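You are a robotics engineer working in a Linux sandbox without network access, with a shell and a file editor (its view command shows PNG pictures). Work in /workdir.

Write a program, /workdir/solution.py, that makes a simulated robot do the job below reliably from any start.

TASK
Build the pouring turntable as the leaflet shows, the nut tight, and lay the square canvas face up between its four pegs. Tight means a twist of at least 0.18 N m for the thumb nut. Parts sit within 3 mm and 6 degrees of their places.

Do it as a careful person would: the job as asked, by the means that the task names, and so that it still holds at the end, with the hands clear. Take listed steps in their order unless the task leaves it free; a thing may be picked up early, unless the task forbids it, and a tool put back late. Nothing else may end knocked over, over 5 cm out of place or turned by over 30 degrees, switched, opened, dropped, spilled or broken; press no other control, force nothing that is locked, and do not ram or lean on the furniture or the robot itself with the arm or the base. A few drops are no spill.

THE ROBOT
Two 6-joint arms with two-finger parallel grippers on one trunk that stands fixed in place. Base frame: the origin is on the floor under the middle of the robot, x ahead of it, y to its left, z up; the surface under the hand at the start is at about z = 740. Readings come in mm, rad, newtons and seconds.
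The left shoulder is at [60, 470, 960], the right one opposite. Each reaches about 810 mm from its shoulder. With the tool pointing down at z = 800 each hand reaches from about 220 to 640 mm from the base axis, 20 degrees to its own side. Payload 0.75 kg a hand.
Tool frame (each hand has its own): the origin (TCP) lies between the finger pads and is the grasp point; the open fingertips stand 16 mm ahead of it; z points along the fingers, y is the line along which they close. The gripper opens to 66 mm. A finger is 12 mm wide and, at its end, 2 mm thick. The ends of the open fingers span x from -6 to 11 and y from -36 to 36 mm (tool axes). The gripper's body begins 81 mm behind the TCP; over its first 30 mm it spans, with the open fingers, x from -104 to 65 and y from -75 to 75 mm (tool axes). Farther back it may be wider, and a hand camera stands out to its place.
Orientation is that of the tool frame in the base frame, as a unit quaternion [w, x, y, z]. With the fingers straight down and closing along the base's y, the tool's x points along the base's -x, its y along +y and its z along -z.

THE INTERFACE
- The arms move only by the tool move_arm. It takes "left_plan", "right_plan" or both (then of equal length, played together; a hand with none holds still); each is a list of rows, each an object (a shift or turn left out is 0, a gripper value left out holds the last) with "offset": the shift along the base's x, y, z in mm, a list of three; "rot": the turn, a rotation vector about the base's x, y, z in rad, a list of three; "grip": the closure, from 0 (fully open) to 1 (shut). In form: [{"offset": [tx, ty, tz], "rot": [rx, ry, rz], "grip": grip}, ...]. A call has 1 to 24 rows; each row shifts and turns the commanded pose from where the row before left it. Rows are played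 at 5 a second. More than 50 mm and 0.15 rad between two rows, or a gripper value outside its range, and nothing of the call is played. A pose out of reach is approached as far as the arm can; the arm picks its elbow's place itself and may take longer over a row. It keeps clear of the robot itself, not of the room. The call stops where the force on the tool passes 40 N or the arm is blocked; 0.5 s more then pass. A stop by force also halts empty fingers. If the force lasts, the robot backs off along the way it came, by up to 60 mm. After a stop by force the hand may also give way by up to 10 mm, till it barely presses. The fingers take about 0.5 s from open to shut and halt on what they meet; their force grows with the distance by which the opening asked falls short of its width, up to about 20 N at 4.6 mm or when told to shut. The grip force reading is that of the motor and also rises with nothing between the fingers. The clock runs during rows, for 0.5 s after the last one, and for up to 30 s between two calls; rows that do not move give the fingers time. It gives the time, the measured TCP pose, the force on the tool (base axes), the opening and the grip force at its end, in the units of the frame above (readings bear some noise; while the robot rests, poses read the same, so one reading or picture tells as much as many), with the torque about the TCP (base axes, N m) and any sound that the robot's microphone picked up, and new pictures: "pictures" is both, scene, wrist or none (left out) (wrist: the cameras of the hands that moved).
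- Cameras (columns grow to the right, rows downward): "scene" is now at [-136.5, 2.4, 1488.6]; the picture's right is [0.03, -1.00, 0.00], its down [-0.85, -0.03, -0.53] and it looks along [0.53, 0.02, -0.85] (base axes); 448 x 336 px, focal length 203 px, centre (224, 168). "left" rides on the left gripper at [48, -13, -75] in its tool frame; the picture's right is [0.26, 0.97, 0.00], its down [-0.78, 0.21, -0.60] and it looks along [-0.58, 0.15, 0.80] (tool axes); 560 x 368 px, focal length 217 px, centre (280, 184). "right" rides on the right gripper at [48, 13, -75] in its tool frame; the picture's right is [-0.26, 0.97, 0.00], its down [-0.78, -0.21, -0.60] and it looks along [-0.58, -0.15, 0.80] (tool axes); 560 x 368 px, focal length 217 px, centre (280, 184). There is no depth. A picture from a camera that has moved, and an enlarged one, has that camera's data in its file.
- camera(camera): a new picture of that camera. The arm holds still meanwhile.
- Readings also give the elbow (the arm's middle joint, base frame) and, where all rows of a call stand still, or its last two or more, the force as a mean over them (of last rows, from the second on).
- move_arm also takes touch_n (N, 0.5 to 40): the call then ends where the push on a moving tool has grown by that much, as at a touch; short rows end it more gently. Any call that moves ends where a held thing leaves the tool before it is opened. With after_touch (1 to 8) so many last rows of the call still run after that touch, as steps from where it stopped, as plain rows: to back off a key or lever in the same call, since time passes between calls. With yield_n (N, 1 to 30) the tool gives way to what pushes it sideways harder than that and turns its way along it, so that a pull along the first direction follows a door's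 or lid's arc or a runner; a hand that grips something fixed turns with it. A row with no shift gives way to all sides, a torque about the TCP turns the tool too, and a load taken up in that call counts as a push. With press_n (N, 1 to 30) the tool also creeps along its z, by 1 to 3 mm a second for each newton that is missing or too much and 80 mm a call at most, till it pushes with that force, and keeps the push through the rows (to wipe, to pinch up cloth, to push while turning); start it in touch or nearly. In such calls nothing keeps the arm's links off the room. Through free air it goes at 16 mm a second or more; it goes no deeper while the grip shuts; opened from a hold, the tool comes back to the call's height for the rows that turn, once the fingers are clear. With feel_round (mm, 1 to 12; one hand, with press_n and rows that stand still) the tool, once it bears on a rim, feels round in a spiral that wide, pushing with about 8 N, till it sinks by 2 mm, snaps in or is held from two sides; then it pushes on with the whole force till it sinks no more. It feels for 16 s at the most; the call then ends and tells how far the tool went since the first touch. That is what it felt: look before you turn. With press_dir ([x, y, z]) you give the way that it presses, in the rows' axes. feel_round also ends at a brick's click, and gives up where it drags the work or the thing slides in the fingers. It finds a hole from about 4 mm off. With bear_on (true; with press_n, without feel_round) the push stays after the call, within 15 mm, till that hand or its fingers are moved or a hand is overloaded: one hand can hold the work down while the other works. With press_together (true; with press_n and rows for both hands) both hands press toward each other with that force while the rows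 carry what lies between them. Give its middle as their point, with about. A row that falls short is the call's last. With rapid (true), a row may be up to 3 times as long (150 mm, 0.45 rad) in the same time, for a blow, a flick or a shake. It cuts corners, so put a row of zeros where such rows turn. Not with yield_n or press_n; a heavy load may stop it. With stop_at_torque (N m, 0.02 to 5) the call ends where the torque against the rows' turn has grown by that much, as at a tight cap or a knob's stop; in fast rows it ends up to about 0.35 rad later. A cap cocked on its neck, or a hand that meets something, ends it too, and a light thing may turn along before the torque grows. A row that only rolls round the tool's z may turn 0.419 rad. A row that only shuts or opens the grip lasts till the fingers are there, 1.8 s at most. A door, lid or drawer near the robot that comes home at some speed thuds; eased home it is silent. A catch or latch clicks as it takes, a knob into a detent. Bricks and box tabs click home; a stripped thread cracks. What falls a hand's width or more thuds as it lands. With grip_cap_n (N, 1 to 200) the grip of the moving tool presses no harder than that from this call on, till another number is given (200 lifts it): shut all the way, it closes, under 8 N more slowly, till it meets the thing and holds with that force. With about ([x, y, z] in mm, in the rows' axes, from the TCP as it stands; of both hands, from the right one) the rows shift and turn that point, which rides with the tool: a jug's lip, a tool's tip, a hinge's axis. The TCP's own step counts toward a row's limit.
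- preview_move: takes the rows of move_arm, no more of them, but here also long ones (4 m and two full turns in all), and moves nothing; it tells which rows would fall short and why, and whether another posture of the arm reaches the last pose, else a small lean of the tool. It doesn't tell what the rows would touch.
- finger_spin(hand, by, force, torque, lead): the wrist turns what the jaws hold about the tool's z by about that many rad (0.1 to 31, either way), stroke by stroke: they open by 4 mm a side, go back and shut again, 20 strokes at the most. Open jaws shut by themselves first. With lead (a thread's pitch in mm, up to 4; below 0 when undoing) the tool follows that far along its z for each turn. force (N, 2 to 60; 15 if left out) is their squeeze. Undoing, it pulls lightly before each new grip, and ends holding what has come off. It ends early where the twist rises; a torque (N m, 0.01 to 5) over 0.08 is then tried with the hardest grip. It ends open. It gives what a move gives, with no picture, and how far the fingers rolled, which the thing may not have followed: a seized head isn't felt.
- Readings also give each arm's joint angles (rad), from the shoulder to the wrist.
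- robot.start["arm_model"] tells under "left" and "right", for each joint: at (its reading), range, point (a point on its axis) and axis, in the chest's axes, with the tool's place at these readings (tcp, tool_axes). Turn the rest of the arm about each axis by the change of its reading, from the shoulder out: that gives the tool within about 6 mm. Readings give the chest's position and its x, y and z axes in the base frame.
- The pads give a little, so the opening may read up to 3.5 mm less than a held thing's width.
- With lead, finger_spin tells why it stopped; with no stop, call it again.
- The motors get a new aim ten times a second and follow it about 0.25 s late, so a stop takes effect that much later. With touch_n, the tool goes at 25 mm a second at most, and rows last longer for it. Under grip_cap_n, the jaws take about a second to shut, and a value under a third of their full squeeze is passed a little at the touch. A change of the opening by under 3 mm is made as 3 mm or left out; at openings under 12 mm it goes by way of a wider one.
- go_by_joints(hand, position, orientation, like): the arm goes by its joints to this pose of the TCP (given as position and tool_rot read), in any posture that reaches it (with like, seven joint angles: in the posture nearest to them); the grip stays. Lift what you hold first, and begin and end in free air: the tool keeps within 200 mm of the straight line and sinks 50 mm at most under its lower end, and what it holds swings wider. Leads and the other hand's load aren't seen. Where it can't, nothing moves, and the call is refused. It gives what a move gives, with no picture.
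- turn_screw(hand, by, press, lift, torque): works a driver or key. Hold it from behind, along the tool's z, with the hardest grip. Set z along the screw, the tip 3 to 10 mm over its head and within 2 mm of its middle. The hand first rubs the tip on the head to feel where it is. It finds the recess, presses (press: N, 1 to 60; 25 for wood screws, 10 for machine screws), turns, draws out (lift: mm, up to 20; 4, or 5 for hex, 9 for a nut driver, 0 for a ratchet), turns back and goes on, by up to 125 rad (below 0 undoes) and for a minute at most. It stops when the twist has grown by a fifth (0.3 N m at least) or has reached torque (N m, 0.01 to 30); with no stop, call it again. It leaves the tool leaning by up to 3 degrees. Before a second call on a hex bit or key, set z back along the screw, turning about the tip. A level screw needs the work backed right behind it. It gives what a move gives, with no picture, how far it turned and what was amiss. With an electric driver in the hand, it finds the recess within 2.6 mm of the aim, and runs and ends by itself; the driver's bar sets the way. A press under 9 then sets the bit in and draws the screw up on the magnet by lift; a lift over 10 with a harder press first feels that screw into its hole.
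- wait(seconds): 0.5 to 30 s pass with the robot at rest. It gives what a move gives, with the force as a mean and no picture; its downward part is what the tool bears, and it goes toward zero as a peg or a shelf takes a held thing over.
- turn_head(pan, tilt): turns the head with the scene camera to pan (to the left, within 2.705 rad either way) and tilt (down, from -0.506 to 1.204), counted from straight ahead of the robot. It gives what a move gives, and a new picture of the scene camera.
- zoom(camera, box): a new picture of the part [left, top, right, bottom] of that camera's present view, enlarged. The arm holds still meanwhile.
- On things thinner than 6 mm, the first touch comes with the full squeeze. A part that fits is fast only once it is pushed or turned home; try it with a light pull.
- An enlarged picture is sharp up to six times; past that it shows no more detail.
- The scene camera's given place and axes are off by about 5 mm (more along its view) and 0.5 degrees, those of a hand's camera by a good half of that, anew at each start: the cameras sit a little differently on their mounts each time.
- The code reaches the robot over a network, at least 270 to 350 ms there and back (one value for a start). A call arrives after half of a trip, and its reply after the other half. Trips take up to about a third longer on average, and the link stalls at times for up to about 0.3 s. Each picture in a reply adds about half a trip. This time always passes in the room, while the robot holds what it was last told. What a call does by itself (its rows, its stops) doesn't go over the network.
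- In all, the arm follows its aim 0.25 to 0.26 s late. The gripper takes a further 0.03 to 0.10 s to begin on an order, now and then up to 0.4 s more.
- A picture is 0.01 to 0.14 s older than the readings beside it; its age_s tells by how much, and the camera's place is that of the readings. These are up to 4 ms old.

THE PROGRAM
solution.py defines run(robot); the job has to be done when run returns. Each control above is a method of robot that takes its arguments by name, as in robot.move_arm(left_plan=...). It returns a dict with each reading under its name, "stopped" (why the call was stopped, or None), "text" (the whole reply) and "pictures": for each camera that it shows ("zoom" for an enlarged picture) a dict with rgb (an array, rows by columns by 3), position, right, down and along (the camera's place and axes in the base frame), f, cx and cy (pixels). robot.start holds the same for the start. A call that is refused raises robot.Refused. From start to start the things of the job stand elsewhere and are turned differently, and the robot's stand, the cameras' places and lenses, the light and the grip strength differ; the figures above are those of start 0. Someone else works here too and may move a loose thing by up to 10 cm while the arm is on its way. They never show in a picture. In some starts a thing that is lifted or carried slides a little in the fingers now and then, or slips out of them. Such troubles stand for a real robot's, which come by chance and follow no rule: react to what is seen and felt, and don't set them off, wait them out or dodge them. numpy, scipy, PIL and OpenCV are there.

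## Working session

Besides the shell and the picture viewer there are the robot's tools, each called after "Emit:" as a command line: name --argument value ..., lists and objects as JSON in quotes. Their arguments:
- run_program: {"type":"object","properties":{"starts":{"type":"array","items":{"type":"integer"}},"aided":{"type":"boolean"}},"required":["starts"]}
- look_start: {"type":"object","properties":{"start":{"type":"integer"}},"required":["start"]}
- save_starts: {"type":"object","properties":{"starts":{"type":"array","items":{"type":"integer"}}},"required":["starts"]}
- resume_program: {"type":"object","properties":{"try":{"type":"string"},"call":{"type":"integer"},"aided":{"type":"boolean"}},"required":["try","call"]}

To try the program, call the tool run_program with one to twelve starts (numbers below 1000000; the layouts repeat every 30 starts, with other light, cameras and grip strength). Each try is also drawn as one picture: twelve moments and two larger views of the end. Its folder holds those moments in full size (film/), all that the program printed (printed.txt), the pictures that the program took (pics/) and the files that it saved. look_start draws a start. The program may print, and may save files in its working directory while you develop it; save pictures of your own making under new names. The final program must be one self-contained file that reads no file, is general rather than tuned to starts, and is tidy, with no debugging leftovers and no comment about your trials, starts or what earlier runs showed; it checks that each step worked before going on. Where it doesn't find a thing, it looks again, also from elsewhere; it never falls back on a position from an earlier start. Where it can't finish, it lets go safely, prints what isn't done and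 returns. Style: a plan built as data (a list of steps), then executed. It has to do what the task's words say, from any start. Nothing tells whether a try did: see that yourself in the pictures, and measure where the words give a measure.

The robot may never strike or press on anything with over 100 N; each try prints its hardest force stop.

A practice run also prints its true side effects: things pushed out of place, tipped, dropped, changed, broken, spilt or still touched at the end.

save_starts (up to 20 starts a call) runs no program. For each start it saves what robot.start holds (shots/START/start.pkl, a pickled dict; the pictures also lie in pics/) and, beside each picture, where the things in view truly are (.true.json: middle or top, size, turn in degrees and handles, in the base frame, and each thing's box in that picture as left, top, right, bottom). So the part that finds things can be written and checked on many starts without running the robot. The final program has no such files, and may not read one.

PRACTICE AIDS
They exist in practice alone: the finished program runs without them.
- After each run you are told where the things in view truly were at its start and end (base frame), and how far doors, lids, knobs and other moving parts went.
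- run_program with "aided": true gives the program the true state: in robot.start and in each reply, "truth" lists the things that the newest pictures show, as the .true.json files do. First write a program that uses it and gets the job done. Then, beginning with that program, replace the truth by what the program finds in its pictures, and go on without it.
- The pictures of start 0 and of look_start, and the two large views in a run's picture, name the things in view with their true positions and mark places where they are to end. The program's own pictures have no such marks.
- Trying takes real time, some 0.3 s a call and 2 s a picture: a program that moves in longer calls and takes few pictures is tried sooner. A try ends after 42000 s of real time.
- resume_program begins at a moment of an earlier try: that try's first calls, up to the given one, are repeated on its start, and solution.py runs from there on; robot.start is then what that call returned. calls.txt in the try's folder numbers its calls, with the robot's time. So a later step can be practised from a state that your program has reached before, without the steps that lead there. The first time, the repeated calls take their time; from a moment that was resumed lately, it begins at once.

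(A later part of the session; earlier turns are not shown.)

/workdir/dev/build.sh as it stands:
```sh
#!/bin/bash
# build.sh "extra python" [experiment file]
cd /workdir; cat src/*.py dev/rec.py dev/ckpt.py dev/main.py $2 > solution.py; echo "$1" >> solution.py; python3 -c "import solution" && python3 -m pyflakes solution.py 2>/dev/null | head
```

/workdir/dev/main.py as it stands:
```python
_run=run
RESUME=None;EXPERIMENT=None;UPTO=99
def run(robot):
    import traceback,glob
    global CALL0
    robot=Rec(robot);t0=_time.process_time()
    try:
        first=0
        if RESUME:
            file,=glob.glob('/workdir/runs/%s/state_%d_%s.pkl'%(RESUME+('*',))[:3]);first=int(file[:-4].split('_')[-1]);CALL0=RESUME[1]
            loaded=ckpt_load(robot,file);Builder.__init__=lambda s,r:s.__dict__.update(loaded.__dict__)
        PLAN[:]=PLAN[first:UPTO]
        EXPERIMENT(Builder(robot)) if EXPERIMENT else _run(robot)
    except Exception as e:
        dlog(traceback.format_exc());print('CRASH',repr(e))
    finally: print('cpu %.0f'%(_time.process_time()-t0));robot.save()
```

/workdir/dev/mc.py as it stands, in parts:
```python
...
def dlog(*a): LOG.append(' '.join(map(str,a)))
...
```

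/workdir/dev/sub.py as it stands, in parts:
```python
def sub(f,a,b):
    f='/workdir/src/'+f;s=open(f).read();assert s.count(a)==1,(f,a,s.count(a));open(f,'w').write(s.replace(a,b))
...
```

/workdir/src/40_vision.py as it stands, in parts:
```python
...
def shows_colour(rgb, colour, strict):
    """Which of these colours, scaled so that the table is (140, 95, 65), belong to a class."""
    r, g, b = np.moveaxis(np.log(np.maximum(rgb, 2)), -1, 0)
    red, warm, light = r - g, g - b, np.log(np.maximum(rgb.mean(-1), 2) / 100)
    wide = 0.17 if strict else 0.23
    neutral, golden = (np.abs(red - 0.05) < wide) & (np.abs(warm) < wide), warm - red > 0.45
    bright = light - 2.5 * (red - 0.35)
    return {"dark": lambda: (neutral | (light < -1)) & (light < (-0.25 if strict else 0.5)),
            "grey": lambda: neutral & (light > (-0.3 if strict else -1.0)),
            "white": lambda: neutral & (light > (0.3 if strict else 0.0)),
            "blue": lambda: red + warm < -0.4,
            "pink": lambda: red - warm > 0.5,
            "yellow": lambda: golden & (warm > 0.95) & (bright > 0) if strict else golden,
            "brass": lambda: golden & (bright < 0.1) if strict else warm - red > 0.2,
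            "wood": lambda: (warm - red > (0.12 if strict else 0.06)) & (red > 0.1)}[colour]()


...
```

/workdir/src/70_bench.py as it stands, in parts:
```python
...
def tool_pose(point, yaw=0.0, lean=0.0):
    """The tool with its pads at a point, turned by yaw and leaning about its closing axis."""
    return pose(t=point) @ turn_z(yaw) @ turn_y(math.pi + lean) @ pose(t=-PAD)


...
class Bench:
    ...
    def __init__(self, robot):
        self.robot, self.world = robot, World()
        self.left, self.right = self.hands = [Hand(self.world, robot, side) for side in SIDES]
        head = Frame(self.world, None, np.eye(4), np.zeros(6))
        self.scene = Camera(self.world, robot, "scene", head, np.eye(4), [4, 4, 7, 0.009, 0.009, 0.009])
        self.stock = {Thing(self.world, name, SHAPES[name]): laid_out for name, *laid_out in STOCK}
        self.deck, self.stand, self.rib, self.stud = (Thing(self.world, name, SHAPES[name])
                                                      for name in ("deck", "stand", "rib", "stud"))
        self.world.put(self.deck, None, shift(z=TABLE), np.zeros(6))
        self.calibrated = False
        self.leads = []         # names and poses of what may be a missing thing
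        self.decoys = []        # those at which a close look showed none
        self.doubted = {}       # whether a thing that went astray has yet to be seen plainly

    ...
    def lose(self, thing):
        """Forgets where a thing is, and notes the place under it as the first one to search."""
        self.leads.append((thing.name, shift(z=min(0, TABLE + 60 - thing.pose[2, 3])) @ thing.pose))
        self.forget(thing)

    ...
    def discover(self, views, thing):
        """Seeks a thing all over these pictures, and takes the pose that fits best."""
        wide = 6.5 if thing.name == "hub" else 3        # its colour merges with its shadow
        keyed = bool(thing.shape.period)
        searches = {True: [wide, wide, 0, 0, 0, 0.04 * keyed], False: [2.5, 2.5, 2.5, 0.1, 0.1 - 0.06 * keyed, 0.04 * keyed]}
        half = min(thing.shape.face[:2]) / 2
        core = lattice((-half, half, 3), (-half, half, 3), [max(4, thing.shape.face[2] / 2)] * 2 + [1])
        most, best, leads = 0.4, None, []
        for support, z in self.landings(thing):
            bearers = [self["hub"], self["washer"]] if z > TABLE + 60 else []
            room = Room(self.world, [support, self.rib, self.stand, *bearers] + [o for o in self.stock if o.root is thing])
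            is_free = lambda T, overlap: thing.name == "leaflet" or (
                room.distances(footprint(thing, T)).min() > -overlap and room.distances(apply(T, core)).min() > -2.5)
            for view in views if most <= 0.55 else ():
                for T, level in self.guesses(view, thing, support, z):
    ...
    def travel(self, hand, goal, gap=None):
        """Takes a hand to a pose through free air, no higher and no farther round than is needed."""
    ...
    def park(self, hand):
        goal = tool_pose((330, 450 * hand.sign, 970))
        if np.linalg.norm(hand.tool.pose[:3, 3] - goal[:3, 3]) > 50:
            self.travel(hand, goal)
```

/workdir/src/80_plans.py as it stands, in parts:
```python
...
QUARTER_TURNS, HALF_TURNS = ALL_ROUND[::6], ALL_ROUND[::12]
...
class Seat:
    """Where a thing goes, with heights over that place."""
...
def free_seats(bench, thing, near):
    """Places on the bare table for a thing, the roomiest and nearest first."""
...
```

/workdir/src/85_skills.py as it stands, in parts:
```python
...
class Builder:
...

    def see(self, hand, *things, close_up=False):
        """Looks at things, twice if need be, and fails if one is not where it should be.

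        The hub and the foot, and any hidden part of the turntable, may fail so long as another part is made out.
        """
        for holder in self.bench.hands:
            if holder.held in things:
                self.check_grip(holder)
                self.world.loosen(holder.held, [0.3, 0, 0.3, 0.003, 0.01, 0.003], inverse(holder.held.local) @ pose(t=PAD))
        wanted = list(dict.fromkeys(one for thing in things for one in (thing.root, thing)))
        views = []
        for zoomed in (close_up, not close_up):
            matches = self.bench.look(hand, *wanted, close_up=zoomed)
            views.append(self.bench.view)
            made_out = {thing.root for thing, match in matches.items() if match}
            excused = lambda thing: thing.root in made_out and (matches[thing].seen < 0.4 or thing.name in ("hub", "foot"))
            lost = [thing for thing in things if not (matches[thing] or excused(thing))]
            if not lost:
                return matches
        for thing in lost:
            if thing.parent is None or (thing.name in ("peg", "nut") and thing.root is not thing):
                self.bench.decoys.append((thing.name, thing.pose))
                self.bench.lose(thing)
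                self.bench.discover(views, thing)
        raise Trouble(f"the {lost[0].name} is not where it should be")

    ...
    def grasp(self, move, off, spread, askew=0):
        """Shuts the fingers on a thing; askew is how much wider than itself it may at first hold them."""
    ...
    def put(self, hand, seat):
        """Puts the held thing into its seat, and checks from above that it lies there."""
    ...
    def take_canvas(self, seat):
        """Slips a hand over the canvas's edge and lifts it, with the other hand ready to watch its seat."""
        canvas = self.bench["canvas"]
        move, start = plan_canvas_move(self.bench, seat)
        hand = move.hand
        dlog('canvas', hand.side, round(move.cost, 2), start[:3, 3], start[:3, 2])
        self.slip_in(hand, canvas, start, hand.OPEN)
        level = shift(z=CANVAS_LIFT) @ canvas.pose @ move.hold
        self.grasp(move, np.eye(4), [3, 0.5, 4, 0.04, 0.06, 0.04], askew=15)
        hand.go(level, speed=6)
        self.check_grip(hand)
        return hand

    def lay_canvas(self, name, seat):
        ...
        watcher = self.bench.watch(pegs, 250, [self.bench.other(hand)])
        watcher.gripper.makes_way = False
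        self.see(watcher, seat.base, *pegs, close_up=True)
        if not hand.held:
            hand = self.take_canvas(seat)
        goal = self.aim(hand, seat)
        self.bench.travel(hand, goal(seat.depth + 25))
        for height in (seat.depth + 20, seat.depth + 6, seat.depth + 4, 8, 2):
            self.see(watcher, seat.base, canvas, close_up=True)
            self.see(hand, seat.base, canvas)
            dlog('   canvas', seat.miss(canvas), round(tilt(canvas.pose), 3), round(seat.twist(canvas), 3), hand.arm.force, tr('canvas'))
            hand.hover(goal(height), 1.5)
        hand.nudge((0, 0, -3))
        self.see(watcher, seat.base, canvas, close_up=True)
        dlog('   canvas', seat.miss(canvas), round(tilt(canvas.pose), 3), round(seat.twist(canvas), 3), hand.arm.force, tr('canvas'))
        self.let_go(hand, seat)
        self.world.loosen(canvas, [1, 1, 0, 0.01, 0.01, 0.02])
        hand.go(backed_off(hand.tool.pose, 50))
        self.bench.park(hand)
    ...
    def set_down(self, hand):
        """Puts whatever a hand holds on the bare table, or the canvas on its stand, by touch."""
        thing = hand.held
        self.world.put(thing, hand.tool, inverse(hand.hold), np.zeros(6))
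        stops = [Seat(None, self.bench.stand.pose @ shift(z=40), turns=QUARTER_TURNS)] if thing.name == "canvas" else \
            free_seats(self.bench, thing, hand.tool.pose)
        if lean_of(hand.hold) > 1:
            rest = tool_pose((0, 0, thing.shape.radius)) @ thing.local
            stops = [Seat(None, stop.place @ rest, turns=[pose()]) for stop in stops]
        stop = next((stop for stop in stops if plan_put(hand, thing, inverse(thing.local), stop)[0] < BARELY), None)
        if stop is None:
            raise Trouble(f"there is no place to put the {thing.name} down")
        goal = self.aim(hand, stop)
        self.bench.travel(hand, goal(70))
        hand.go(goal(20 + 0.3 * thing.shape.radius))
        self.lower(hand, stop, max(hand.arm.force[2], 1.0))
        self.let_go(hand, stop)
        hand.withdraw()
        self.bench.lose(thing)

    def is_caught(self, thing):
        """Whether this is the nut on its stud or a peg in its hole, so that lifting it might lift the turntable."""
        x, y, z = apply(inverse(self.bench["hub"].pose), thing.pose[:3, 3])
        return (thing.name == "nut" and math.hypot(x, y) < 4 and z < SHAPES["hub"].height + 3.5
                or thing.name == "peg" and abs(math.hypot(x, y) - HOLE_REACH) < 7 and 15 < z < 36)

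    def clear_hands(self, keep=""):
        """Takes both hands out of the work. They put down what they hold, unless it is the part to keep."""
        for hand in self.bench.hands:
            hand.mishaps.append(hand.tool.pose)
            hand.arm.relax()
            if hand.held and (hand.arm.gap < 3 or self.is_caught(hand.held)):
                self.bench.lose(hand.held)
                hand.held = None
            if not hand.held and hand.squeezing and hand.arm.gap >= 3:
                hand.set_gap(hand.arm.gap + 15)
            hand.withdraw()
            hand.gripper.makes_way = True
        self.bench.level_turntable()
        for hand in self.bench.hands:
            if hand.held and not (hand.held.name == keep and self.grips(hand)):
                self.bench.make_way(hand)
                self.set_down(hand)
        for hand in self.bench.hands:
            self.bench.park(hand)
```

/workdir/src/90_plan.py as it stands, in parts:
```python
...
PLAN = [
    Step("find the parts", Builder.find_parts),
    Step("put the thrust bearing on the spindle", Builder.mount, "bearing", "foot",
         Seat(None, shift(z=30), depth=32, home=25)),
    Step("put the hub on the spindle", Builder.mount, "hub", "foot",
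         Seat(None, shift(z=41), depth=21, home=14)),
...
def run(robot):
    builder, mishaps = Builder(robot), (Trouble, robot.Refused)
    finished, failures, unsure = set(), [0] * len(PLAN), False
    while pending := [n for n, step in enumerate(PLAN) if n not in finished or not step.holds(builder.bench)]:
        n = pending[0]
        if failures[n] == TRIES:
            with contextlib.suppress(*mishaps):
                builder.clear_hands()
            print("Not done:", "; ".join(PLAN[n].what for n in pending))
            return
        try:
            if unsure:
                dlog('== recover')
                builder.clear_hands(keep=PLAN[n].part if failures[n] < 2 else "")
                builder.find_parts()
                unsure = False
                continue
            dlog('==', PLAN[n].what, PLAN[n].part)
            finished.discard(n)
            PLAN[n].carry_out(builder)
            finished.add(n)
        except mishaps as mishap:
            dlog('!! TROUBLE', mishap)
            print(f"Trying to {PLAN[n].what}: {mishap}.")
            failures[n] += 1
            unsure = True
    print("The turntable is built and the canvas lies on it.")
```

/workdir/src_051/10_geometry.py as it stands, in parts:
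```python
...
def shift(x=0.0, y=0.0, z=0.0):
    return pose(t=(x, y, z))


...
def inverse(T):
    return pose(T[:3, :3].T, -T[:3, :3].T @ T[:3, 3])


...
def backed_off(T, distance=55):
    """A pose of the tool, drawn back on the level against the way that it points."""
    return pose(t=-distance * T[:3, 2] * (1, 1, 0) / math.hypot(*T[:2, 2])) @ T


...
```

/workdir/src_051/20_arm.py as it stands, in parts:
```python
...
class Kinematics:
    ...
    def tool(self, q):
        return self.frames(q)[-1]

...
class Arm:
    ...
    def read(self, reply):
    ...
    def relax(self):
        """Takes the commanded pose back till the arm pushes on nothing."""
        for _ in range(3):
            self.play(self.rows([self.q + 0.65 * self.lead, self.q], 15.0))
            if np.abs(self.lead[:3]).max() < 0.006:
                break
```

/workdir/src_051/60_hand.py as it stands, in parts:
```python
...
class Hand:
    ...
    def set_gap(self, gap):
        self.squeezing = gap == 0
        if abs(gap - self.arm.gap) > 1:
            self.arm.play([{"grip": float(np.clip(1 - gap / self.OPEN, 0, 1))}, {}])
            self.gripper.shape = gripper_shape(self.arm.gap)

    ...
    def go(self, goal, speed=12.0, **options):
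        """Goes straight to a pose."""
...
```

```bash
cd /workdir && cat > /tmp/ed.py <<'EOF'
exec(open('/workdir/dev/sub.py').read())
sub('40_vision.py','golden & (warm > 0.95) & (bright > 0) if strict else golden','golden & (warm > np.where(bright > 0, 0.95, 2.05)) if strict else golden')
sub('70_bench.py','[max(4, thing.shape.face[2] / 2)] * 2 + [1])','[max(4, thing.shape.middle)] * 2 + [1])')
sub('85_skills.py','''    def see(self, hand, *things, close_up=False):
        """Looks at things, twice if need be, and fails if one is not where it should be.

        The hub and the foot, and any hidden part of the turntable, may fail so long as another part is made out.
''','''    def see(self, hand, *things, close_up=False, covered=()):
        """Looks at things, twice if need be, and fails if one is not where it should be.

        The hub and the foot, and any hidden part of the turntable, may fail so long as another part is made out.
        The covered things are looked at too, but need not show.
''')
sub('85_skills.py','for thing in things for one in (thing.root, thing)))','for thing in covered + things for one in (thing.root, thing)))')
sub('85_skills.py','''            self.see(watcher, seat.base, canvas, close_up=True)
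            self.see(hand, seat.base, canvas)
''','''            self.see(watcher, canvas, close_up=True, covered=(seat.base,))
            self.see(hand, canvas, covered=(seat.base,))
''')
sub('85_skills.py','''        self.see(watcher, seat.base, canvas, close_up=True)
        dlog(''','''        self.see(watcher, canvas, close_up=True, covered=(seat.base,))
        dlog(''')
sub('85_skills.py','''        self.grasp(move, np.eye(4), [3, 0.5, 4, 0.04, 0.06, 0.04], askew=15)
''','''        self.bench.canvas_way = level, canvas.pose @ start
        self.grasp(move, np.eye(4), [3, 0.5, 4, 0.04, 0.06, 0.04], askew=15)
''')
sub('85_skills.py','''        """Puts whatever a hand holds on the bare table, or the canvas on its stand, by touch."""
        thing = hand.held
        self.world.put(thing, hand.tool, inverse(hand.hold), np.zeros(6))
        stops = [Seat(None, self.bench.stand.pose @ shift(z=40), turns=QUARTER_TURNS)] if thing.name == "canvas" else \\
            free_seats(self.bench, thing, hand.tool.pose)
''','''        """Puts the part that a hand holds on the bare table, by touch."""
        thing = hand.held
        self.world.put(thing, hand.tool, inverse(hand.hold), np.zeros(6))
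        stops = free_seats(self.bench, thing, hand.tool.pose)
''')
sub('85_skills.py','''    def is_caught(self, thing):''','''    def put_canvas_back(self, hand):
        """Takes the canvas back by the way it came."""
        level, start = self.bench.canvas_way
        self.bench.travel(hand, level)
        hand.go(start, speed=6)
        hand.arm.relax()
        hand.set_gap(hand.OPEN)
        self.bench.lose(hand.held)
        hand.held = None
        hand.go(backed_off(start, 55))

    def is_caught(self, thing):''')
sub('85_skills.py','''                self.set_down(hand)
''','''                (self.put_canvas_back if hand.held.name == "canvas" else self.set_down)(hand)
''')
sub('70_bench.py','''        goal = tool_pose((330, 450 * hand.sign, 970))
''','''        """Takes a hand out of the way; with the canvas, which is kept level, back to where it lifted it."""
        goal = self.canvas_way[0] if hand.held is self["canvas"] else tool_pose((330, 450 * hand.sign, 970))
''')
sub('70_bench.py','''        self.doubted = {} ''','''        self.canvas_way = None  # the tool's poses when it had lifted the canvas, and when it gripped it
        self.doubted = {} ''')
sub('90_plan.py','if failures[n] < 2 else "")','if failures[n] < 2 or PLAN[n].part == "canvas" else "")')
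EOF
python3 /tmp/ed.py; grep -n "def backed_off" -A6 src/10_geometry.py; sed -n '/TROUBLE the blue arm is not/,$p' runs/055_start31/log.txt | cut -c1-170 | head -24
```

```text
117:def backed_off(T, distance=55):
118-    """A pose of the tool, drawn back on the level against the way that it points."""
119-    return pose(t=-distance * T[:3, 2] * (1, 1, 0) / math.hypot(*T[:2, 2])) @ T
120-
121-
122-def apart(a, b):
123-    """Distance between two points or poses, seen from above."""
!! TROUBLE the blue arm is not where it should be
== recover
#652 pic109 scene: canvas 0.72/4.4
#652 pic109 scene: foot 0.67/1.2(-3.5,0.4,0.2)
#652 pic109 scene: foot 0.63/0.6(-3.6,0.4,0.2)
== lay the canvas between the pegs canvas
#655 pic110 right: *foot 0.67/2.1(-3.7,0.3,0.2), *blue arm 0.77/1.3(-4.0,-0.6,0.6), *peg 0.74/0.4(-4.2,-1.3,0.4), *peg 0.82/0.9(-4.0,-0.4,0.7), *peg 0.76/0.6(-3.4,-0.8,0.
#658 pic111 right: peg! 0.36/0.8, peg! 0.24/0.4, *foot! 0.00/0.0(-3.7,0.4,0.2), *blue arm 0.48/0.6(-4.0,-0.6,0.6), *canvas 0.94/1.8(-4.3,-2.0,0.8)
#659 pic112 left: *foot 0.45/1.8(-3.8,0.3,0.1), *blue arm 0.55/0.9(-4.0,-0.6,0.5), *canvas 0.70/1.5(-4.0,-2.2,1.2)
   canvas [ 4.27  2.38 29.3 ] 0.039 0.064 [ 9.5 -4.8 -6.9] canvas:[349, -27, 872] y-67 t2
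#661 pic113 right: *foot! 0.00/0.0(-3.7,0.2,0.1), *blue arm 0.62/0.6(-4.0,-0.8,0.4), *canvas 0.94/1.8(-4.2,-2.0,0.9)
#662 pic114 left: *foot 0.47/1.2(-3.7,0.1,0.1), *blue arm 0.54/1.1(-3.9,-0.9,0.4), *canvas 0.72/1.3(-3.9,-2.1,1.1)
   canvas [-1.3  -1.   34.15] 0.01 0.005 [-9.   4.3  3.5] canvas:[344, -23, 877] y-70 t1
#664 pic115 right: *foot! 0.00/0.0(-3.7,-0.0,0.0), *blue arm 0.60/0.5(-3.8,-1.1,0.4), *canvas 0.93/1.0(-3.4,-2.0,0.9)
#665 pic116 left: peg! 0.63/0.6, *foot 0.50/1.5(-3.8,-0.1,0.0), *blue arm 0.52/1.0(-3.8,-1.1,0.3), *canvas 0.74/1.3(-3.1,-2.2,0.5)
   canvas [-1.19 -0.18 20.66] 0.006 0.001 [-9.8  5.1  3.9] canvas:[344, -23, 864] y-71 t0
#666 pic117 right: *foot! 0.00/0.0(-3.8,-0.1,0.0), *blue arm 0.59/0.3(-3.8,-1.2,0.3), *canvas 0.94/0.7(-3.3,-1.9,0.5)
#667 pic118 left: peg! 0.66/0.9, *foot 0.49/1.2(-3.8,-0.1,0.0), *blue arm 0.52/1.0(-3.8,-1.1,0.3), *canvas 0.74/1.2(-3.0,-2.2,0.4)
   canvas [-1.2  -0.02 20.66] 0.006 0.001 [-9.8  5.1  3.9] canvas:[344, -23, 864] y-71 t0
#669 pic119 right: *foot! 0.00/0.0(-3.8,-0.2,0.0), *blue arm 0.63/0.5(-3.7,-1.2,0.3), *canvas 0.94/0.9(-3.7,-1.6,0.4)
#670 pic120 left: pink arm! 0.48/0.9, *foot 0.51/1.0(-3.8,-0.2,0.0), *blue arm! 0.56/0.7(-3.8,-1.2,0.3), *canvas 0.73/1.2(-3.5,-1.8,0.3)
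   canvas [-0.09  1.2   9.57] 0.011 0.002 [-9.1  4.6  4.8] canvas:[346, -24, 853] y-71 t0
#674 pic121 right: *foot! 0.00/0.0(-3.8,-0.2,0.0), *blue arm 0.64/0.8(-3.7,-1.2,0.2), *canvas 0.94/0.8(-3.3,-2.1,0.2)
   canvas [-0.14  0.3   0.44] 0.006 0.003 [-7.3  4.   5.4] canvas:[345, -24, 844] y-70 t0
```

```bash
cd /workdir && dev/build.sh ""
```

```text
(no output)
```

Emit:
run_program --starts '[33,64,65,66,67,68,70,71,72,73]' --aided true

```text
start 33: the program ran to its end; ended at 1063 s after 656 calls; force stops 0; side effects: none; picture: runs/056_start33/film.png
truly, at the start (base frame, mm): spindle foot middle [507.0, 0.0, 771.0], turned -178.0 degrees; thrust bearing middle [593.0, 180.0, 745.0], turned -141.0 degrees; turntable hub middle [275.0, 92.0, 765.0], turned -22.0 degrees; blue cross arm middle [312.0, -251.0, 747.0], turned 91.0 degrees; pink cross arm middle [253.0, -190.0, 747.0], turned -88.0 degrees; canvas peg middle [388.0, -108.0, 763.0], turned -90.0 degrees; canvas peg middle [388.0, -163.0, 763.0], turned -90.0 degrees; canvas peg middle [388.0, -218.0, 763.0], turned -90.0 degrees; canvas peg middle [508.0, -278.0, 759.0], turned 54.0 degrees; square blank canvas middle [419.0, 258.0, 788.0], turned -79.0 degrees; peg block middle [388.0, -190.0, 748.0], turned -90.0 degrees; canvas stand block middle [419.0, 258.0, 760.0], turned -79.0 degrees; washer board middle [545.0, -167.0, 748.0], turned -122.0 degrees
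truly, at the end (base frame, mm): spindle foot middle [312.0, 31.0, 771.0], turned -177.0 degrees; turntable hub middle [312.0, 32.0, 806.0], turned -4.0 degrees; blue cross arm middle [312.0, 32.0, 816.0], turned -154.0 degrees; pink cross arm middle [313.0, 32.0, 816.0], turned 116.0 degrees; canvas peg middle [277.0, 106.0, 830.0], turned -126.0 degrees; canvas peg middle [348.0, -42.0, 830.0], turned -78.0 degrees; canvas peg middle [239.0, -4.0, 830.0], turned -49.0 degrees; canvas peg middle [386.0, 68.0, 830.0], turned 35.0 degrees; square blank canvas middle [311.0, 32.0, 844.0], turned -64.0 degrees; canvas stand block middle [419.0, 258.0, 760.0], turned -79.0 degrees; peg block middle [387.0, -192.0, 748.0], turned -89.0 degrees; washer board middle [552.0, -168.0, 748.0], turned -122.0 degrees
The nut is tight at 0.26 N m.
The turntable is built and the canvas lies on it.
cpu 63

start 64: the program ran to its end; ended at 389 s after 128 calls; force stops 0; side effects: none; picture: runs/056_start64/film.png
truly, at the start (base frame, mm): spindle foot middle [299.0, 42.0, 771.0], turned 170.0 degrees; turntable hub middle [427.0, 100.0, 765.0], turned -170.0 degrees; blue cross arm middle [280.0, -203.0, 747.0], turned -84.0 degrees; steel washer middle [480.0, -96.0, 757.0], turned -86.0 degrees; canvas peg middle [360.0, -123.0, 763.0], turned -94.0 degrees; canvas peg middle [356.0, -178.0, 763.0], turned -94.0 degrees; canvas peg middle [352.0, -233.0, 763.0], turned -94.0 degrees; canvas peg middle [315.0, -346.0, 759.0], turned 127.0 degrees; square blank canvas middle [415.0, 253.0, 788.0], turned -115.0 degrees; thumb nut middle [474.0, -170.0, 753.0], turned 104.0 degrees; peg block middle [354.0, -205.0, 748.0], turned -94.0 degrees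; washer board middle [482.0, -126.0, 748.0], turned -86.0 degrees; leaflet middle [676.0, 50.0, 873.0], turned -75.0 degrees
truly, at the end (base frame, mm): spindle foot middle [299.0, 42.0, 771.0], turned 170.0 degrees; thrust bearing middle [209.0, 186.0, 745.0], turned -177.0 degrees; turntable hub middle [427.0, 100.0, 765.0], turned -170.0 degrees; blue cross arm middle [280.0, -203.0, 747.0], turned -84.0 degrees; pink cross arm middle [199.0, -171.0, 747.0], turned -97.0 degrees; steel washer middle [480.0, -96.0, 757.0], turned -86.0 degrees; canvas peg middle [360.0, -123.0, 763.0], turned -94.0 degrees; canvas peg middle [356.0, -178.0, 763.0], turned -94.0 degrees; canvas peg middle [352.0, -233.0, 763.0], turned -94.0 degrees; canvas peg middle [315.0, -346.0, 759.0], turned 127.0 degrees; square blank canvas middle [415.0, 253.0, 788.0], turned -115.0 degrees; thumb nut middle [474.0, -170.0, 753.0], turned 104.0 degrees; peg block middle [354.0, -205.0, 748.0], turned -94.0 degrees; washer board middle [482.0, -126.0, 748.0], turned -86.0 degrees
Trying to put the thrust bearing on the spindle: the bearing is not where it should be.
Trying to put the thrust bearing on the spindle: no bearing is to be found.
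Trying to put the thrust bearing on the spindle: the bearing is not where it should be.
Trying to put the thrust bearing on the spindle: the bearing is not where it should be.
Trying to put the thrust bearing on the spindle: the bearing is not where it should be.
Trying to put the thrust bearing on the spindle: the bearing is not where it should be.
Not done: put the thrust bearing on the spindle; put the hub on the spindle; slide the foot within reach of both hands; put the blue arm on the stud; put the pink arm across it; put the washer on the stud; set the thumb nut on the stud; screw the thumb nut tight; put a peg into the first hole of the blue arm; put a peg into the second hole of the blue arm; put a peg into the first hole of the pink arm; put a peg into the second hole of the pink arm; lay the canvas between the pegs
cpu 142

start 65: the program ran to its end; ended at 498 s after 259 calls; force stops 3, the hardest at 50 N; side effects: none; picture: runs/056_start65/film.png
truly, at the start (base frame, mm): spindle foot middle [354.0, 31.0, 771.0], turned -78.0 degrees; thrust bearing middle [236.0, 296.0, 745.0], turned 44.0 degrees; turntable hub middle [216.0, 142.0, 765.0], turned -173.0 degrees; blue cross arm middle [262.0, -210.0, 747.0], turned 89.0 degrees; steel washer middle [497.0, -104.0, 757.0], turned -92.0 degrees; canvas peg middle [362.0, -115.0, 763.0], turned -103.0 degrees; canvas peg middle [349.0, -168.0, 763.0], turned -103.0 degrees; canvas peg middle [337.0, -222.0, 763.0], turned -103.0 degrees; canvas peg middle [324.0, -275.0, 763.0], turned -103.0 degrees; square blank canvas middle [391.0, 306.0, 788.0], turned -104.0 degrees; thumb nut middle [495.0, -159.0, 753.0], turned -92.0 degrees; peg block middle [343.0, -195.0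, 748.0], turned -103.0 degrees; washer board middle [496.0, -134.0, 748.0], turned -92.0 degrees; canvas stand block middle [391.0, 306.0, 760.0], turned -104.0 degrees
truly, at the end (base frame, mm): spindle foot middle [354.0, 31.0, 771.0], turned -78.0 degrees; turntable hub middle [353.0, 30.0, 806.0], turned -175.0 degrees; blue cross arm middle [353.0, 31.0, 816.0], turned -154.0 degrees; pink cross arm middle [191.0, -209.0, 747.0], turned -90.0 degrees; steel washer middle [497.0, -104.0, 757.0], turned -92.0 degrees; canvas peg middle [362.0, -115.0, 763.0], turned -103.0 degrees; canvas peg middle [349.0, -168.0, 763.0], turned -103.0 degrees; canvas peg middle [337.0, -222.0, 763.0], turned -103.0 degrees; canvas peg middle [324.0, -275.0, 763.0], turned -103.0 degrees; square blank canvas middle [391.0, 306.0, 788.0], turned -104.0 degrees; thumb nut middle [495.0, -159.0, 753.0], turned -92.0 degrees; canvas stand block middle [391.0, 306.0, 760.0], turned -104.0 degrees; peg block middle [343.0, -195.0, 748.0], turned -103.0 degrees; washer board middle [496.0, -134.0, 748.0], turned -92.0 degrees
Trying to put the hub on the spindle: the hub is not where it should be.
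Trying to put the pink arm across it: the pink arm is not where it should be.
Trying to put the pink arm across it: the pink arm is not where it should be.
Trying to put the pink arm across it: the right hand was stopped: stopped in row 1 (right hand): the force on the tool passed its limit at 50 N (the readings are from after the stop); the commanded pose is now the measured one.
Trying to put the pink arm across it: the right hand was stopped: stopped in row 1 (right hand): the force on the tool passed its limit at 43 N (the readings are from after the stop); the commanded pose is now the measured one.
Trying to put the pink arm across it: the right hand was stopped: stopped in row 1 (right hand): the force on the tool passed its limit at 44 N (the readings are from after the stop); the commanded pose is now the measured one.
Trying to put the pink arm across it: the pink arm is not where it should be.
Not done: put the pink arm across it; put the washer on the stud; set the thumb nut on the stud; screw the thumb nut tight; put a peg into the first hole of the blue arm; put a peg into the second hole of the blue arm; put a peg into the first hole of the pink arm; put a peg into the second hole of the pink arm; lay the canvas between the pegs
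cpu 106

start 66: the program ran to its end; ended at 1110 s after 685 calls; force stops 0; side effects: none; picture: runs/056_start66/film.png
truly, at the start (base frame, mm): spindle foot middle [361.0, 11.0, 771.0], turned -86.0 degrees; thrust bearing middle [284.0, 332.0, 745.0], turned -14.0 degrees; turntable hub middle [230.0, 147.0, 765.0], turned 124.0 degrees; blue cross arm middle [269.0, -238.0, 747.0], turned -86.0 degrees; steel washer middle [443.0, -156.0, 757.0], turned -91.0 degrees; canvas peg middle [349.0, -132.0, 763.0], turned -86.0 degrees; canvas peg middle [352.0, -187.0, 763.0], turned -86.0 degrees; canvas peg middle [355.0, -242.0, 763.0], turned -86.0 degrees; canvas peg middle [440.0, -373.0, 759.0], turned 158.0 degrees; square blank canvas middle [393.0, 249.0, 788.0], turned -79.0 degrees; thumb nut middle [442.0, -211.0, 753.0], turned -91.0 degrees; canvas stand block middle [393.0, 249.0, 760.0], turned -79.0 degrees; peg block middle [354.0, -214.0, 748.0], turned -86.0 degrees; leaflet middle [627.0, 54.0, 873.0], turned -100.0 degrees; washer board middle [442.0, -186.0, 748.0], turned -91.0 degrees
truly, at the end (base frame, mm): spindle foot middle [361.0, 11.0, 771.0], turned -86.0 degrees; thrust bearing middle [361.0, 11.0, 775.0], turned 137.0 degrees; turntable hub middle [361.0, 11.0, 806.0], turned 152.0 degrees; blue cross arm middle [361.0, 12.0, 816.0], turned 23.0 degrees; pink cross arm middle [361.0, 12.0, 816.0], turned 113.0 degrees; steel washer middle [361.0, 11.0, 824.0], turned -57.0 degrees; canvas peg middle [286.0, -20.0, 830.0], turned -79.0 degrees; canvas peg middle [393.0, -64.0, 830.0], turned -78.0 degrees; canvas peg middle [329.0, 87.0, 830.0], turned 146.0 degrees; canvas peg middle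 [436.0, 43.0, 830.0], turned -90.0 degrees; square blank canvas middle [362.0, 12.0, 844.0], turned -67.0 degrees; thumb nut middle [361.0, 11.0, 830.0], turned -145.0 degrees; canvas stand block middle [393.0, 249.0, 760.0], turned -79.0 degrees; peg block middle [353.0, -215.0, 748.0], turned -86.0 degrees; washer board middle [449.0, -187.0, 748.0], turned -91.0 degrees
The nut is tight at 0.29 N m.
The turntable is built and the canvas lies on it.
cpu 61

start 67: the program ran to its end; ended at 1057 s after 644 calls; force stops 0; side effects: none; picture: runs/056_start67/film.png
truly, at the start (base frame, mm): spindle foot middle [494.0, -16.0, 771.0], turned 106.0 degrees; thrust bearing middle [340.0, 126.0, 745.0], turned 94.0 degrees; turntable hub middle [249.0, 140.0, 765.0], turned -72.0 degrees; blue cross arm middle [330.0, -222.0, 747.0], turned -92.0 degrees; pink cross arm middle [357.0, -432.0, 747.0], turned 152.0 degrees; canvas peg middle [415.0, -165.0, 763.0], turned -91.0 degrees; canvas peg middle [414.0, -220.0, 763.0], turned -91.0 degrees; canvas peg middle [413.0, -275.0, 763.0], turned -91.0 degrees; canvas peg middle [412.0, -330.0, 763.0], turned -91.0 degrees; square blank canvas middle [475.0, 262.0, 788.0], turned -109.0 degrees; peg block middle [413.0, -247.0, 748.0], turned -91.0 degrees; washer board middle [552.0, -219.0, 748.0], turned -107.0 degrees; leaflet middle [728.0, 111.0, 873.0], turned -81.0 degrees
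truly, at the end (base frame, mm): spindle foot middle [388.0, -14.0, 771.0], turned 106.0 degrees; thrust bearing middle [388.0, -14.0, 775.0], turned -47.0 degrees; turntable hub middle [388.0, -15.0, 806.0], turned -140.0 degrees; blue cross arm middle [387.0, -15.0, 816.0], turned 13.0 degrees; pink cross arm middle [387.0, -15.0, 816.0], turned 103.0 degrees; steel washer middle [387.0, -14.0, 824.0], turned -115.0 degrees; canvas peg middle [467.0, 3.0, 830.0], turned -166.0 degrees; canvas peg middle [308.0, -34.0, 830.0], turned -107.0 degrees; canvas peg middle [405.0, -95.0, 830.0], turned -77.0 degrees; canvas peg middle [369.0, 64.0, 830.0], turned 149.0 degrees; square blank canvas middle [388.0, -15.0, 844.0], turned -166.0 degrees; thumb nut middle [388.0, -15.0, 830.0], turned -3.0 degrees; peg block middle [410.0, -249.0, 748.0], turned -91.0 degrees; canvas stand block middle [477.0, 259.0, 760.0], turned -108.0 degrees; washer board middle [552.0, -218.0, 748.0], turned -107.0 degrees
The nut is tight at 0.30 N m.
The turntable is built and the canvas lies on it.
cpu 51

start 68: the program ran to its end; ended at 1153 s after 706 calls; force stops 0; side effects: none; picture: runs/056_start68/film.png
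truly, at the start (base frame, mm): spindle foot middle [341.0, 27.0, 771.0], turned -83.0 degrees; thrust bearing middle [379.0, 201.0, 745.0], turned 112.0 degrees; turntable hub middle [272.0, 154.0, 765.0], turned -102.0 degrees; blue cross arm middle [271.0, -212.0, 747.0], turned -89.0 degrees; canvas peg middle [332.0, -110.0, 763.0], turned -87.0 degrees; canvas peg middle [335.0, -164.0, 763.0], turned -87.0 degrees; canvas peg middle [337.0, -219.0, 763.0], turned -87.0 degrees; canvas peg middle [321.0, -337.0, 759.0], turned 17.0 degrees; square blank canvas middle [390.0, 304.0, 788.0], turned -65.0 degrees; thumb nut middle [453.0, -157.0, 753.0], turned -174.0 degrees; washer board middle [483.0, -142.0, 748.0], turned -107.0 degrees; peg block middle [336.0, -192.0, 748.0], turned -87.0 degrees; canvas stand block middle [390.0, 304.0, 760.0], turned -65.0 degrees; leaflet middle [701.0, 172.0, 873.0], turned -83.0 degrees
truly, at the end (base frame, mm): spindle foot middle [340.0, 27.0, 771.0], turned -83.0 degrees; thrust bearing middle [340.0, 28.0, 775.0], turned -163.0 degrees; turntable hub middle [340.0, 28.0, 806.0], turned 67.0 degrees; blue cross arm middle [341.0, 28.0, 816.0], turned 28.0 degrees; pink cross arm middle [341.0, 28.0, 816.0], turned 118.0 degrees; steel washer middle [341.0, 28.0, 824.0], turned -11.0 degrees; canvas peg middle [303.0, 101.0, 830.0], turned -136.0 degrees; canvas peg middle [268.0, -10.0, 830.0], turned -105.0 degrees; canvas peg middle [379.0, -44.0, 830.0], turned -13.0 degrees; canvas peg middle [413.0, 66.0, 830.0], turned -30.0 degrees; square blank canvas middle [341.0, 28.0, 844.0], turned -62.0 degrees; canvas stand block middle [391.0, 312.0, 760.0], turned -68.0 degrees; peg block middle [334.0,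 -196.0, 748.0], turned -88.0 degrees; washer board middle [483.0, -142.0, 748.0], turned -107.0 degrees
Trying to put the pink arm across it: the pink arm is not where it should be.
The nut is tight at 0.26 N m.
The turntable is built and the canvas lies on it.
cpu 74

start 70: the program ran to its end; ended at 1129 s after 709 calls; force stops 0; side effects: none; picture: runs/056_start70/film.png
truly, at the start (base frame, mm): spindle foot middle [516.0, 2.0, 771.0], turned -48.0 degrees; thrust bearing middle [381.0, 271.0, 745.0], turned -156.0 degrees; turntable hub middle [328.0, 35.0, 765.0], turned -145.0 degrees; blue cross arm middle [393.0, -247.0, 747.0], turned -90.0 degrees; pink cross arm middle [297.0, -256.0, 747.0], turned -86.0 degrees; steel washer middle [539.0, -196.0, 757.0], turned -101.0 degrees; canvas peg middle [452.0, -139.0, 763.0], turned -92.0 degrees; canvas peg middle [450.0, -194.0, 763.0], turned -92.0 degrees; canvas peg middle [448.0, -249.0, 763.0], turned -92.0 degrees; canvas peg middle [441.0, -377.0, 754.0], turned -16.0 degrees; square blank canvas middle [523.0, 239.0, 788.0], turned -69.0 degrees; thumb nut middle [529.0, -250.0, 753.0], turned -101.0 degrees; peg block middle [449.0, -222.0, 748.0], turned -92.0 degrees; washer board middle [534.0, -225.0, 748.0], turned -101.0 degrees; canvas stand block middle [523.0, 239.0, 760.0], turned -69.0 degrees
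truly, at the end (base frame, mm): spindle foot middle [378.0, -8.0, 771.0], turned -49.0 degrees; turntable hub middle [378.0, -7.0, 806.0], turned 83.0 degrees; blue cross arm middle [378.0, -8.0, 816.0], turned 18.0 degrees; pink cross arm middle [378.0, -8.0, 816.0], turned 109.0 degrees; canvas peg middle [351.0, 69.0, 830.0], turned -103.0 degrees; canvas peg middle [455.0, 17.0, 830.0], turned -134.0 degrees; canvas peg middle [300.0, -33.0, 830.0], turned -58.0 degrees; canvas peg middle [404.0, -85.0, 830.0], turned 125.0 degrees; square blank canvas middle [377.0, -7.0, 844.0], turned -72.0 degrees; peg block middle [446.0, -224.0, 748.0], turned -91.0 degrees; canvas stand block middle [523.0, 239.0, 760.0], turned -69.0 degrees; washer board middle [531.0, -220.0, 748.0], turned -100.0 degrees
The nut is tight at 0.28 N m.
The turntable is built and the canvas lies on it.
cpu 61

start 71: the program ran to its end; ended at 1150 s after 701 calls; force stops 0; side effects: none; picture: runs/056_start71/film.png
truly, at the start (base frame, mm): spindle foot middle [436.0, 18.0, 771.0], turned -85.0 degrees; thrust bearing middle [554.0, 99.0, 745.0], turned -160.0 degrees; turntable hub middle [464.0, 176.0, 765.0], turned 87.0 degrees; blue cross arm middle [378.0, -225.0, 747.0], turned 91.0 degrees; pink cross arm middle [316.0, -228.0, 747.0], turned -96.0 degrees; canvas peg middle [450.0, -167.0, 763.0], turned -94.0 degrees; canvas peg middle [446.0, -222.0, 763.0], turned -94.0 degrees; canvas peg middle [442.0, -277.0, 763.0], turned -94.0 degrees; canvas peg middle [439.0, -332.0, 763.0], turned -94.0 degrees; square blank canvas middle [507.0, 318.0, 788.0], turned -70.0 degrees; peg block middle [444.0, -249.0, 748.0], turned -94.0 degrees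; canvas stand block middle [507.0, 318.0, 760.0], turned -70.0 degrees; short stir stick middle [540.0, 988.0, 803.0], turned -90.0 degrees; teal banded cup middle [430.0, 1005.0, 768.0], turned -90.0 degrees; washer board middle [586.0, -73.0, 748.0], turned -68.0 degrees
truly, at the end (base frame, mm): spindle foot middle [380.0, -29.0, 771.0], turned -85.0 degrees; turntable hub middle [380.0, -29.0, 806.0], turned -8.0 degrees; blue cross arm middle [380.0, -30.0, 816.0], turned 21.0 degrees; pink cross arm middle [380.0, -30.0, 816.0], turned 110.0 degrees; canvas peg middle [304.0, -59.0, 830.0], turned -12.0 degrees; canvas peg middle [352.0, 47.0, 830.0], turned -14.0 degrees; canvas peg middle [407.0, -107.0, 830.0], turned -1.0 degrees; canvas peg middle [456.0, -1.0, 830.0], turned 121.0 degrees; square blank canvas middle [379.0, -30.0, 844.0], turned -69.0 degrees; canvas stand block middle [507.0, 318.0, 760.0], turned -70.0 degrees; peg block middle [440.0, -251.0, 748.0], turned -94.0 degrees
The nut is tight at 0.29 N m.
The turntable is built and the canvas lies on it.
cpu 58

start 72: the program ran to its end; ended at 995 s after 641 calls; force stops 0; side effects: none; picture: runs/056_start72/film.png
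truly, at the start (base frame, mm): spindle foot middle [400.0, 47.0, 771.0], turned -21.0 degrees; thrust bearing middle [457.0, 222.0, 745.0], turned -163.0 degrees; turntable hub middle [304.0, 372.0, 765.0], turned -102.0 degrees; blue cross arm middle [369.0, -205.0, 747.0], turned -86.0 degrees; pink cross arm middle [306.0, -162.0, 747.0], turned -93.0 degrees; steel washer middle [549.0, -68.0, 757.0], turned -76.0 degrees; canvas peg middle [432.0, -90.0, 763.0], turned -86.0 degrees; canvas peg middle [436.0, -145.0, 763.0], turned -86.0 degrees; canvas peg middle [439.0, -200.0, 763.0], turned -86.0 degrees; canvas peg middle [538.0, -274.0, 759.0], turned 168.0 degrees; square blank canvas middle [570.0, 248.0, 788.0], turned -109.0 degrees; thumb nut middle [536.0, -126.0, 753.0], turned 87.0 degrees; peg block middle [437.0, -173.0, 748.0], turned -86.0 degrees; washer board middle [556.0, -98.0, 748.0], turned -76.0 degrees; canvas stand block middle [570.0, 248.0, 760.0], turned -109.0 degrees
truly, at the end (base frame, mm): spindle foot middle [294.0, 42.0, 771.0], turned -19.0 degrees; thrust bearing middle [294.0, 42.0, 775.0], turned 111.0 degrees; turntable hub middle [294.0, 42.0, 806.0], turned 44.0 degrees; blue cross arm middle [294.0, 41.0, 816.0], turned 24.0 degrees; pink cross arm middle [294.0, 41.0, 816.0], turned 113.0 degrees; steel washer middle [294.0, 41.0, 824.0], turned -26.0 degrees; canvas peg middle [327.0, -34.0, 830.0], turned -18.0 degrees; canvas peg middle [262.0, 116.0, 830.0], turned -4.0 degrees; canvas peg middle [219.0, 9.0, 830.0], turned -93.0 degrees; canvas peg middle [369.0, 74.0, 830.0], turned 162.0 degrees; square blank canvas middle [295.0, 41.0, 844.0], turned -156.0 degrees; thumb nut middle [294.0, 42.0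, 830.0], turned -55.0 degrees; peg block middle [436.0, -175.0, 748.0], turned -85.0 degrees; canvas stand block middle [572.0, 245.0, 760.0], turned -109.0 degrees
The nut is tight at 0.32 N m.
The turntable is built and the canvas lies on it.
cpu 64

start 73: the program ran to its end; ended at 1238 s after 744 calls; force stops 0; side effects: none; picture: runs/056_start73/film.png
truly, at the start (base frame, mm): spindle foot middle [465.0, 104.0, 771.0], turned 169.0 degrees; turntable hub middle [285.0, 132.0, 765.0], turned 19.0 degrees; blue cross arm middle [287.0, -177.0, 747.0], turned -88.0 degrees; pink cross arm middle [204.0, -212.0, 747.0], turned -92.0 degrees; steel washer middle [469.0, -90.0, 757.0], turned -113.0 degrees; canvas peg middle [355.0, -42.0, 763.0], turned -88.0 degrees; canvas peg middle [356.0, -97.0, 763.0], turned -88.0 degrees; canvas peg middle [358.0, -152.0, 763.0], turned -88.0 degrees; canvas peg middle [320.0, -403.0, 759.0], turned -130.0 degrees; square blank canvas middle [422.0, 315.0, 788.0], turned -88.0 degrees; thumb nut middle [435.0, -151.0, 753.0], turned 164.0 degrees; peg block middle [357.0, -124.0, 748.0], turned -88.0 degrees; washer board middle [457.0, -118.0, 748.0], turned -113.0 degrees; canvas stand block middle [422.0, 315.0, 760.0], turned -88.0 degrees; leaflet middle [668.0, 5.0, 873.0], turned -88.0 degrees
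truly, at the end (base frame, mm): spindle foot middle [299.0, 74.0, 771.0], turned 170.0 degrees; thrust bearing middle [299.0, 74.0, 775.0], turned -38.0 degrees; turntable hub middle [299.0, 74.0, 806.0], turned -37.0 degrees; blue cross arm middle [299.0, 75.0, 816.0], turned 19.0 degrees; pink cross arm middle [299.0, 75.0, 816.0], turned 107.0 degrees; canvas peg middle [275.0, 153.0, 830.0], turned 48.0 degrees; canvas peg middle [222.0, 48.0, 830.0], turned 65.0 degrees; canvas peg middle [323.0, -4.0, 830.0], turned -26.0 degrees; canvas peg middle [376.0, 101.0, 830.0], turned -4.0 degrees; square blank canvas middle [298.0, 75.0, 844.0], turned -162.0 degrees; canvas stand block middle [422.0, 315.0, 760.0], turned -88.0 degrees; peg block middle [355.0, -127.0, 748.0], turned -88.0 degrees; washer board middle [456.0, -118.0, 748.0], turned -113.0 degrees
Trying to put the thrust bearing on the spindle: the bearing is not where it should be.
The nut is tight at 0.29 N m.
The turntable is built and the canvas lies on it.
cpu 76
```

```bash
cd /workdir; grep -n "bearing" runs/056_start64/log.txt | cut -c1-200 | head -24; echo ...; grep -n "bearing" runs/056_start73/log.txt | cut -c1-200 | head -12
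```

```text
21:  discover bearing [ 472. -100.  748.]  (8, 0):0.44 (15, 0):0.12! (57, 0):0.30!
51:== put the thrust bearing on the spindle bearing
52:move bearing right 1.24 lean 0.3
53:#31 pic13 right: *bearing! 0.31/1.9
54:#32 pic14 right: *bearing! 0.15/2.0
56:  discover bearing [ 472. -113.  764.]  (0, 0):0.35 (0, 1):0.31 (0, 2):0.41 (8, 0):0.26! (8, 1):0.35! (8, 2):0.42
57:!! TROUBLE the bearing is not where it should be
62:== put the thrust bearing on the spindle bearing
64:  discover bearing None  (0, 0):0.33 (0, 1):0.30 (0, 2):0.22! (8, 0):0.36! (8, 1):0.38 (8, 2):0.12!
65:!! TROUBLE no bearing is to be found
70:  discover bearing None  (0, 0):0.28 (8, 0):0.25 (15, 0):0.10! (57, 0):0.33
71:  lead bearing [474. -98. 756.]
73:  discover bearing None  (0, 0):0.26! (0, 1):0.31 (8, 0):0.37 (8, 1):0.36
74:  lead bearing [369. 326. 797.]
77:  discover bearing [339. 231. 811.]  (57, 0):0.21! (57, 1):0.81 (57, 2):0.16!
78:== put the thrust bearing on the spindle bearing
79:move bearing left 0.69 lean 0.3
80:#67 pic29 left: foot 0.56/0.9(-3.5,-1.5,0.0), *bearing! 0.11/0.4
81:#68 pic30 left: *bearing! 0.04/0.2
82:  discover bearing None  (57, 0):0.17! (57, 1):0.10! (57, 2):0.12!
83:!! TROUBLE the bearing is not where it should be
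88:  discover bearing None  (0, 0):0.13! (8, 0):0.09 (15, 0):0.08! (57, 0):0.29!
89:  lead bearing [339. 231. 800.]
92:  discover bearing [356. 228. 811.] (145.7,38.4,69.8) (57, 0):0.18! (57, 1):0.81
...
21:  discover bearing [343. 378. 797.]  (0, 0):0.49 (8, 0):0.52! (57, 0):0.50
34:#8 pic5 left: foot 0.67/0.8(0.7,-1.4,-0.0), bearing! 0.24/1.3
45:== put the thrust bearing on the spindle bearing
46:move bearing left 0.48 lean 0.15
47:#27 pic11 left: *bearing! 0.13/2.2(-37.0,-31.7,57.5)
48:#28 pic12 left: *bearing! 0.10/1.2(-37.1,-31.7,57.5)
50:  discover bearing [383. 410. 740.] (1.8,-0.5,0.6) (0, 0):0.78 (0, 1):0.51 (0, 2):0.23
51:!! TROUBLE the bearing is not where it should be
56:== put the thrust bearing on the spindle bearing
57:move bearing left 1.38 lean 0.15
58:#39 pic17 left: *bearing 0.83/1.2(1.4,0.0,0.7)
59:#42 pic18 left: *bearing 0.81/0.3(1.0,0.2,0.8)
```

```bash
cd /workdir && grep -n "hub" runs/056_start65/log.txt | cut -c1-200 | head -12; echo ...; grep -n "pink\|drag\|STOP" runs/056_start65/log.txt | cut -c1-200 | head -30; echo ...; grep -n "pink\|drag\|STOP" runs/056_start68/log.txt | cut -c1-200 | head -14
```

```text
19:  discover hub [214. 139. 740.] (-1.5,-2.8,0.5) (0, 0):0.57 (0, 2):0.24 (0, 3):0.51
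61:== put the hub on the spindle hub
64:  discover hub [218. 139. 740.] (1.5,-2.9,0.3) (0, 0):0.68 (0, 2):0.13! (0, 3):0.26
65:move hub left 0.42 lean 0.15
66:#62 pic20 left: *hub! 0.10/0.6(-92.5,6.1,0.3)
67:#63 pic21 left: *hub! 0.03/0.7(-92.5,6.1,0.3)
68:  discover hub None  (0, 0):0.13! (0, 2):0.03! (0, 3):0.09!
69:!! TROUBLE the hub is not where it should be
75:  discover hub [312. 130. 740.] (1.7,-2.5,0.5) (0, 0):0.82 (0, 2):0.50 (0, 3):0.54
76:== put the hub on the spindle hub
79:  discover hub [312. 129. 740.] (2.0,-3.6,0.6) (0, 0):0.68 (0, 2):0.13! (0, 3):0.25
80:move hub left 0.16 lean 0.0
...
13:  discover pink arm None  
35:  discover pink arm None  
37:  discover pink arm None  
39:  discover pink arm None  
42:  discover pink arm [ 192. -166.  740.] (1.9,41.2,0.0) (0, 0):0.60
53:#47 STOPPED stopped in row 1 (left hand): it sank and bears again, or is held from two sides; the commanded pose is now the measured one
103:#148 pic40 right: pink arm! 0.14/0.2, *foot 0.70/1.6(1.3,-3.8,0.6), *hub 0.67/1.1(2.2,-3.4,0.9)
104:#149 pic41 right: foot 0.62/1.5(1.3,-3.9,0.5), pink arm! 0.13/0.1, *blue arm 0.81/0.5(2.2,-3.8,-0.1)
106:== put the pink arm across it pink arm
107:drag right [81.61 25.    0.  ]
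108:#153 pic42 right: *pink arm! 0.00/0.0(0.4,42.8,0.0)
109:#154 pic43 right: *pink arm! 0.00/0.0(0.4,42.8,0.0)
110:  discover pink arm None  
111:!! TROUBLE the pink arm is not where it should be
116:  discover pink arm None  
117:  lead pink arm [ 190. -164.  740.]
120:  discover pink arm [ 190. -210.  740.] (0.1,-3.1,0.1) (0, 0):0.79 (0, 1):0.24
121:== put the pink arm across it pink arm
122:drag right [81.85 50.    0.  ]
123:#172 pic50 right: *pink arm 0.73/1.2(1.0,-3.5,0.1)
124:#176 pic51 right: *pink arm! 0.00/0.0(1.0,-3.5,0.1)
125:#177 pic52 right: *pink arm! 0.00/0.0(1.0,-3.5,0.1)
126:  discover pink arm None  
127:!! TROUBLE the pink arm is not where it should be
132:  discover pink arm None  
133:  lead pink arm [ 191. -210.  740.]
136:  discover pink arm [ 191. -210.  740.] (1.0,-2.8,-0.0) (0, 0):0.66
137:== put the pink arm across it pink arm
140:  discover pink arm [ 191. -210.  754.] (1.1,-3.3,-0.0) (0, 0):0.71
141:drag right [80.88 75.    0.  ]
...
13:  discover pink arm None  
35:  discover pink arm None  
37:  discover pink arm None  
39:  discover pink arm None  
42:  discover pink arm [ 193. -230.  740.] (-3.2,-49.6,0.0) (0, 0):0.54
83:#141 STOPPED stopped in row 1 (right hand): it sank and bears again, or is held from two sides; the commanded pose is now the measured one
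91:== put the pink arm across it pink arm
92:drag right [78.78 25.    0.  ]
93:#152 pic34 right: *pink arm! 0.18/1.6(-2.8,-49.0,-0.1)
94:#153 pic35 right: *pink arm! 0.12/1.6(-2.8,-49.0,-0.1)
95:  discover pink arm None  
96:!! TROUBLE the pink arm is not where it should be
101:  discover pink arm None  
102:  lead pink arm [ 193. -229.  740.]
```

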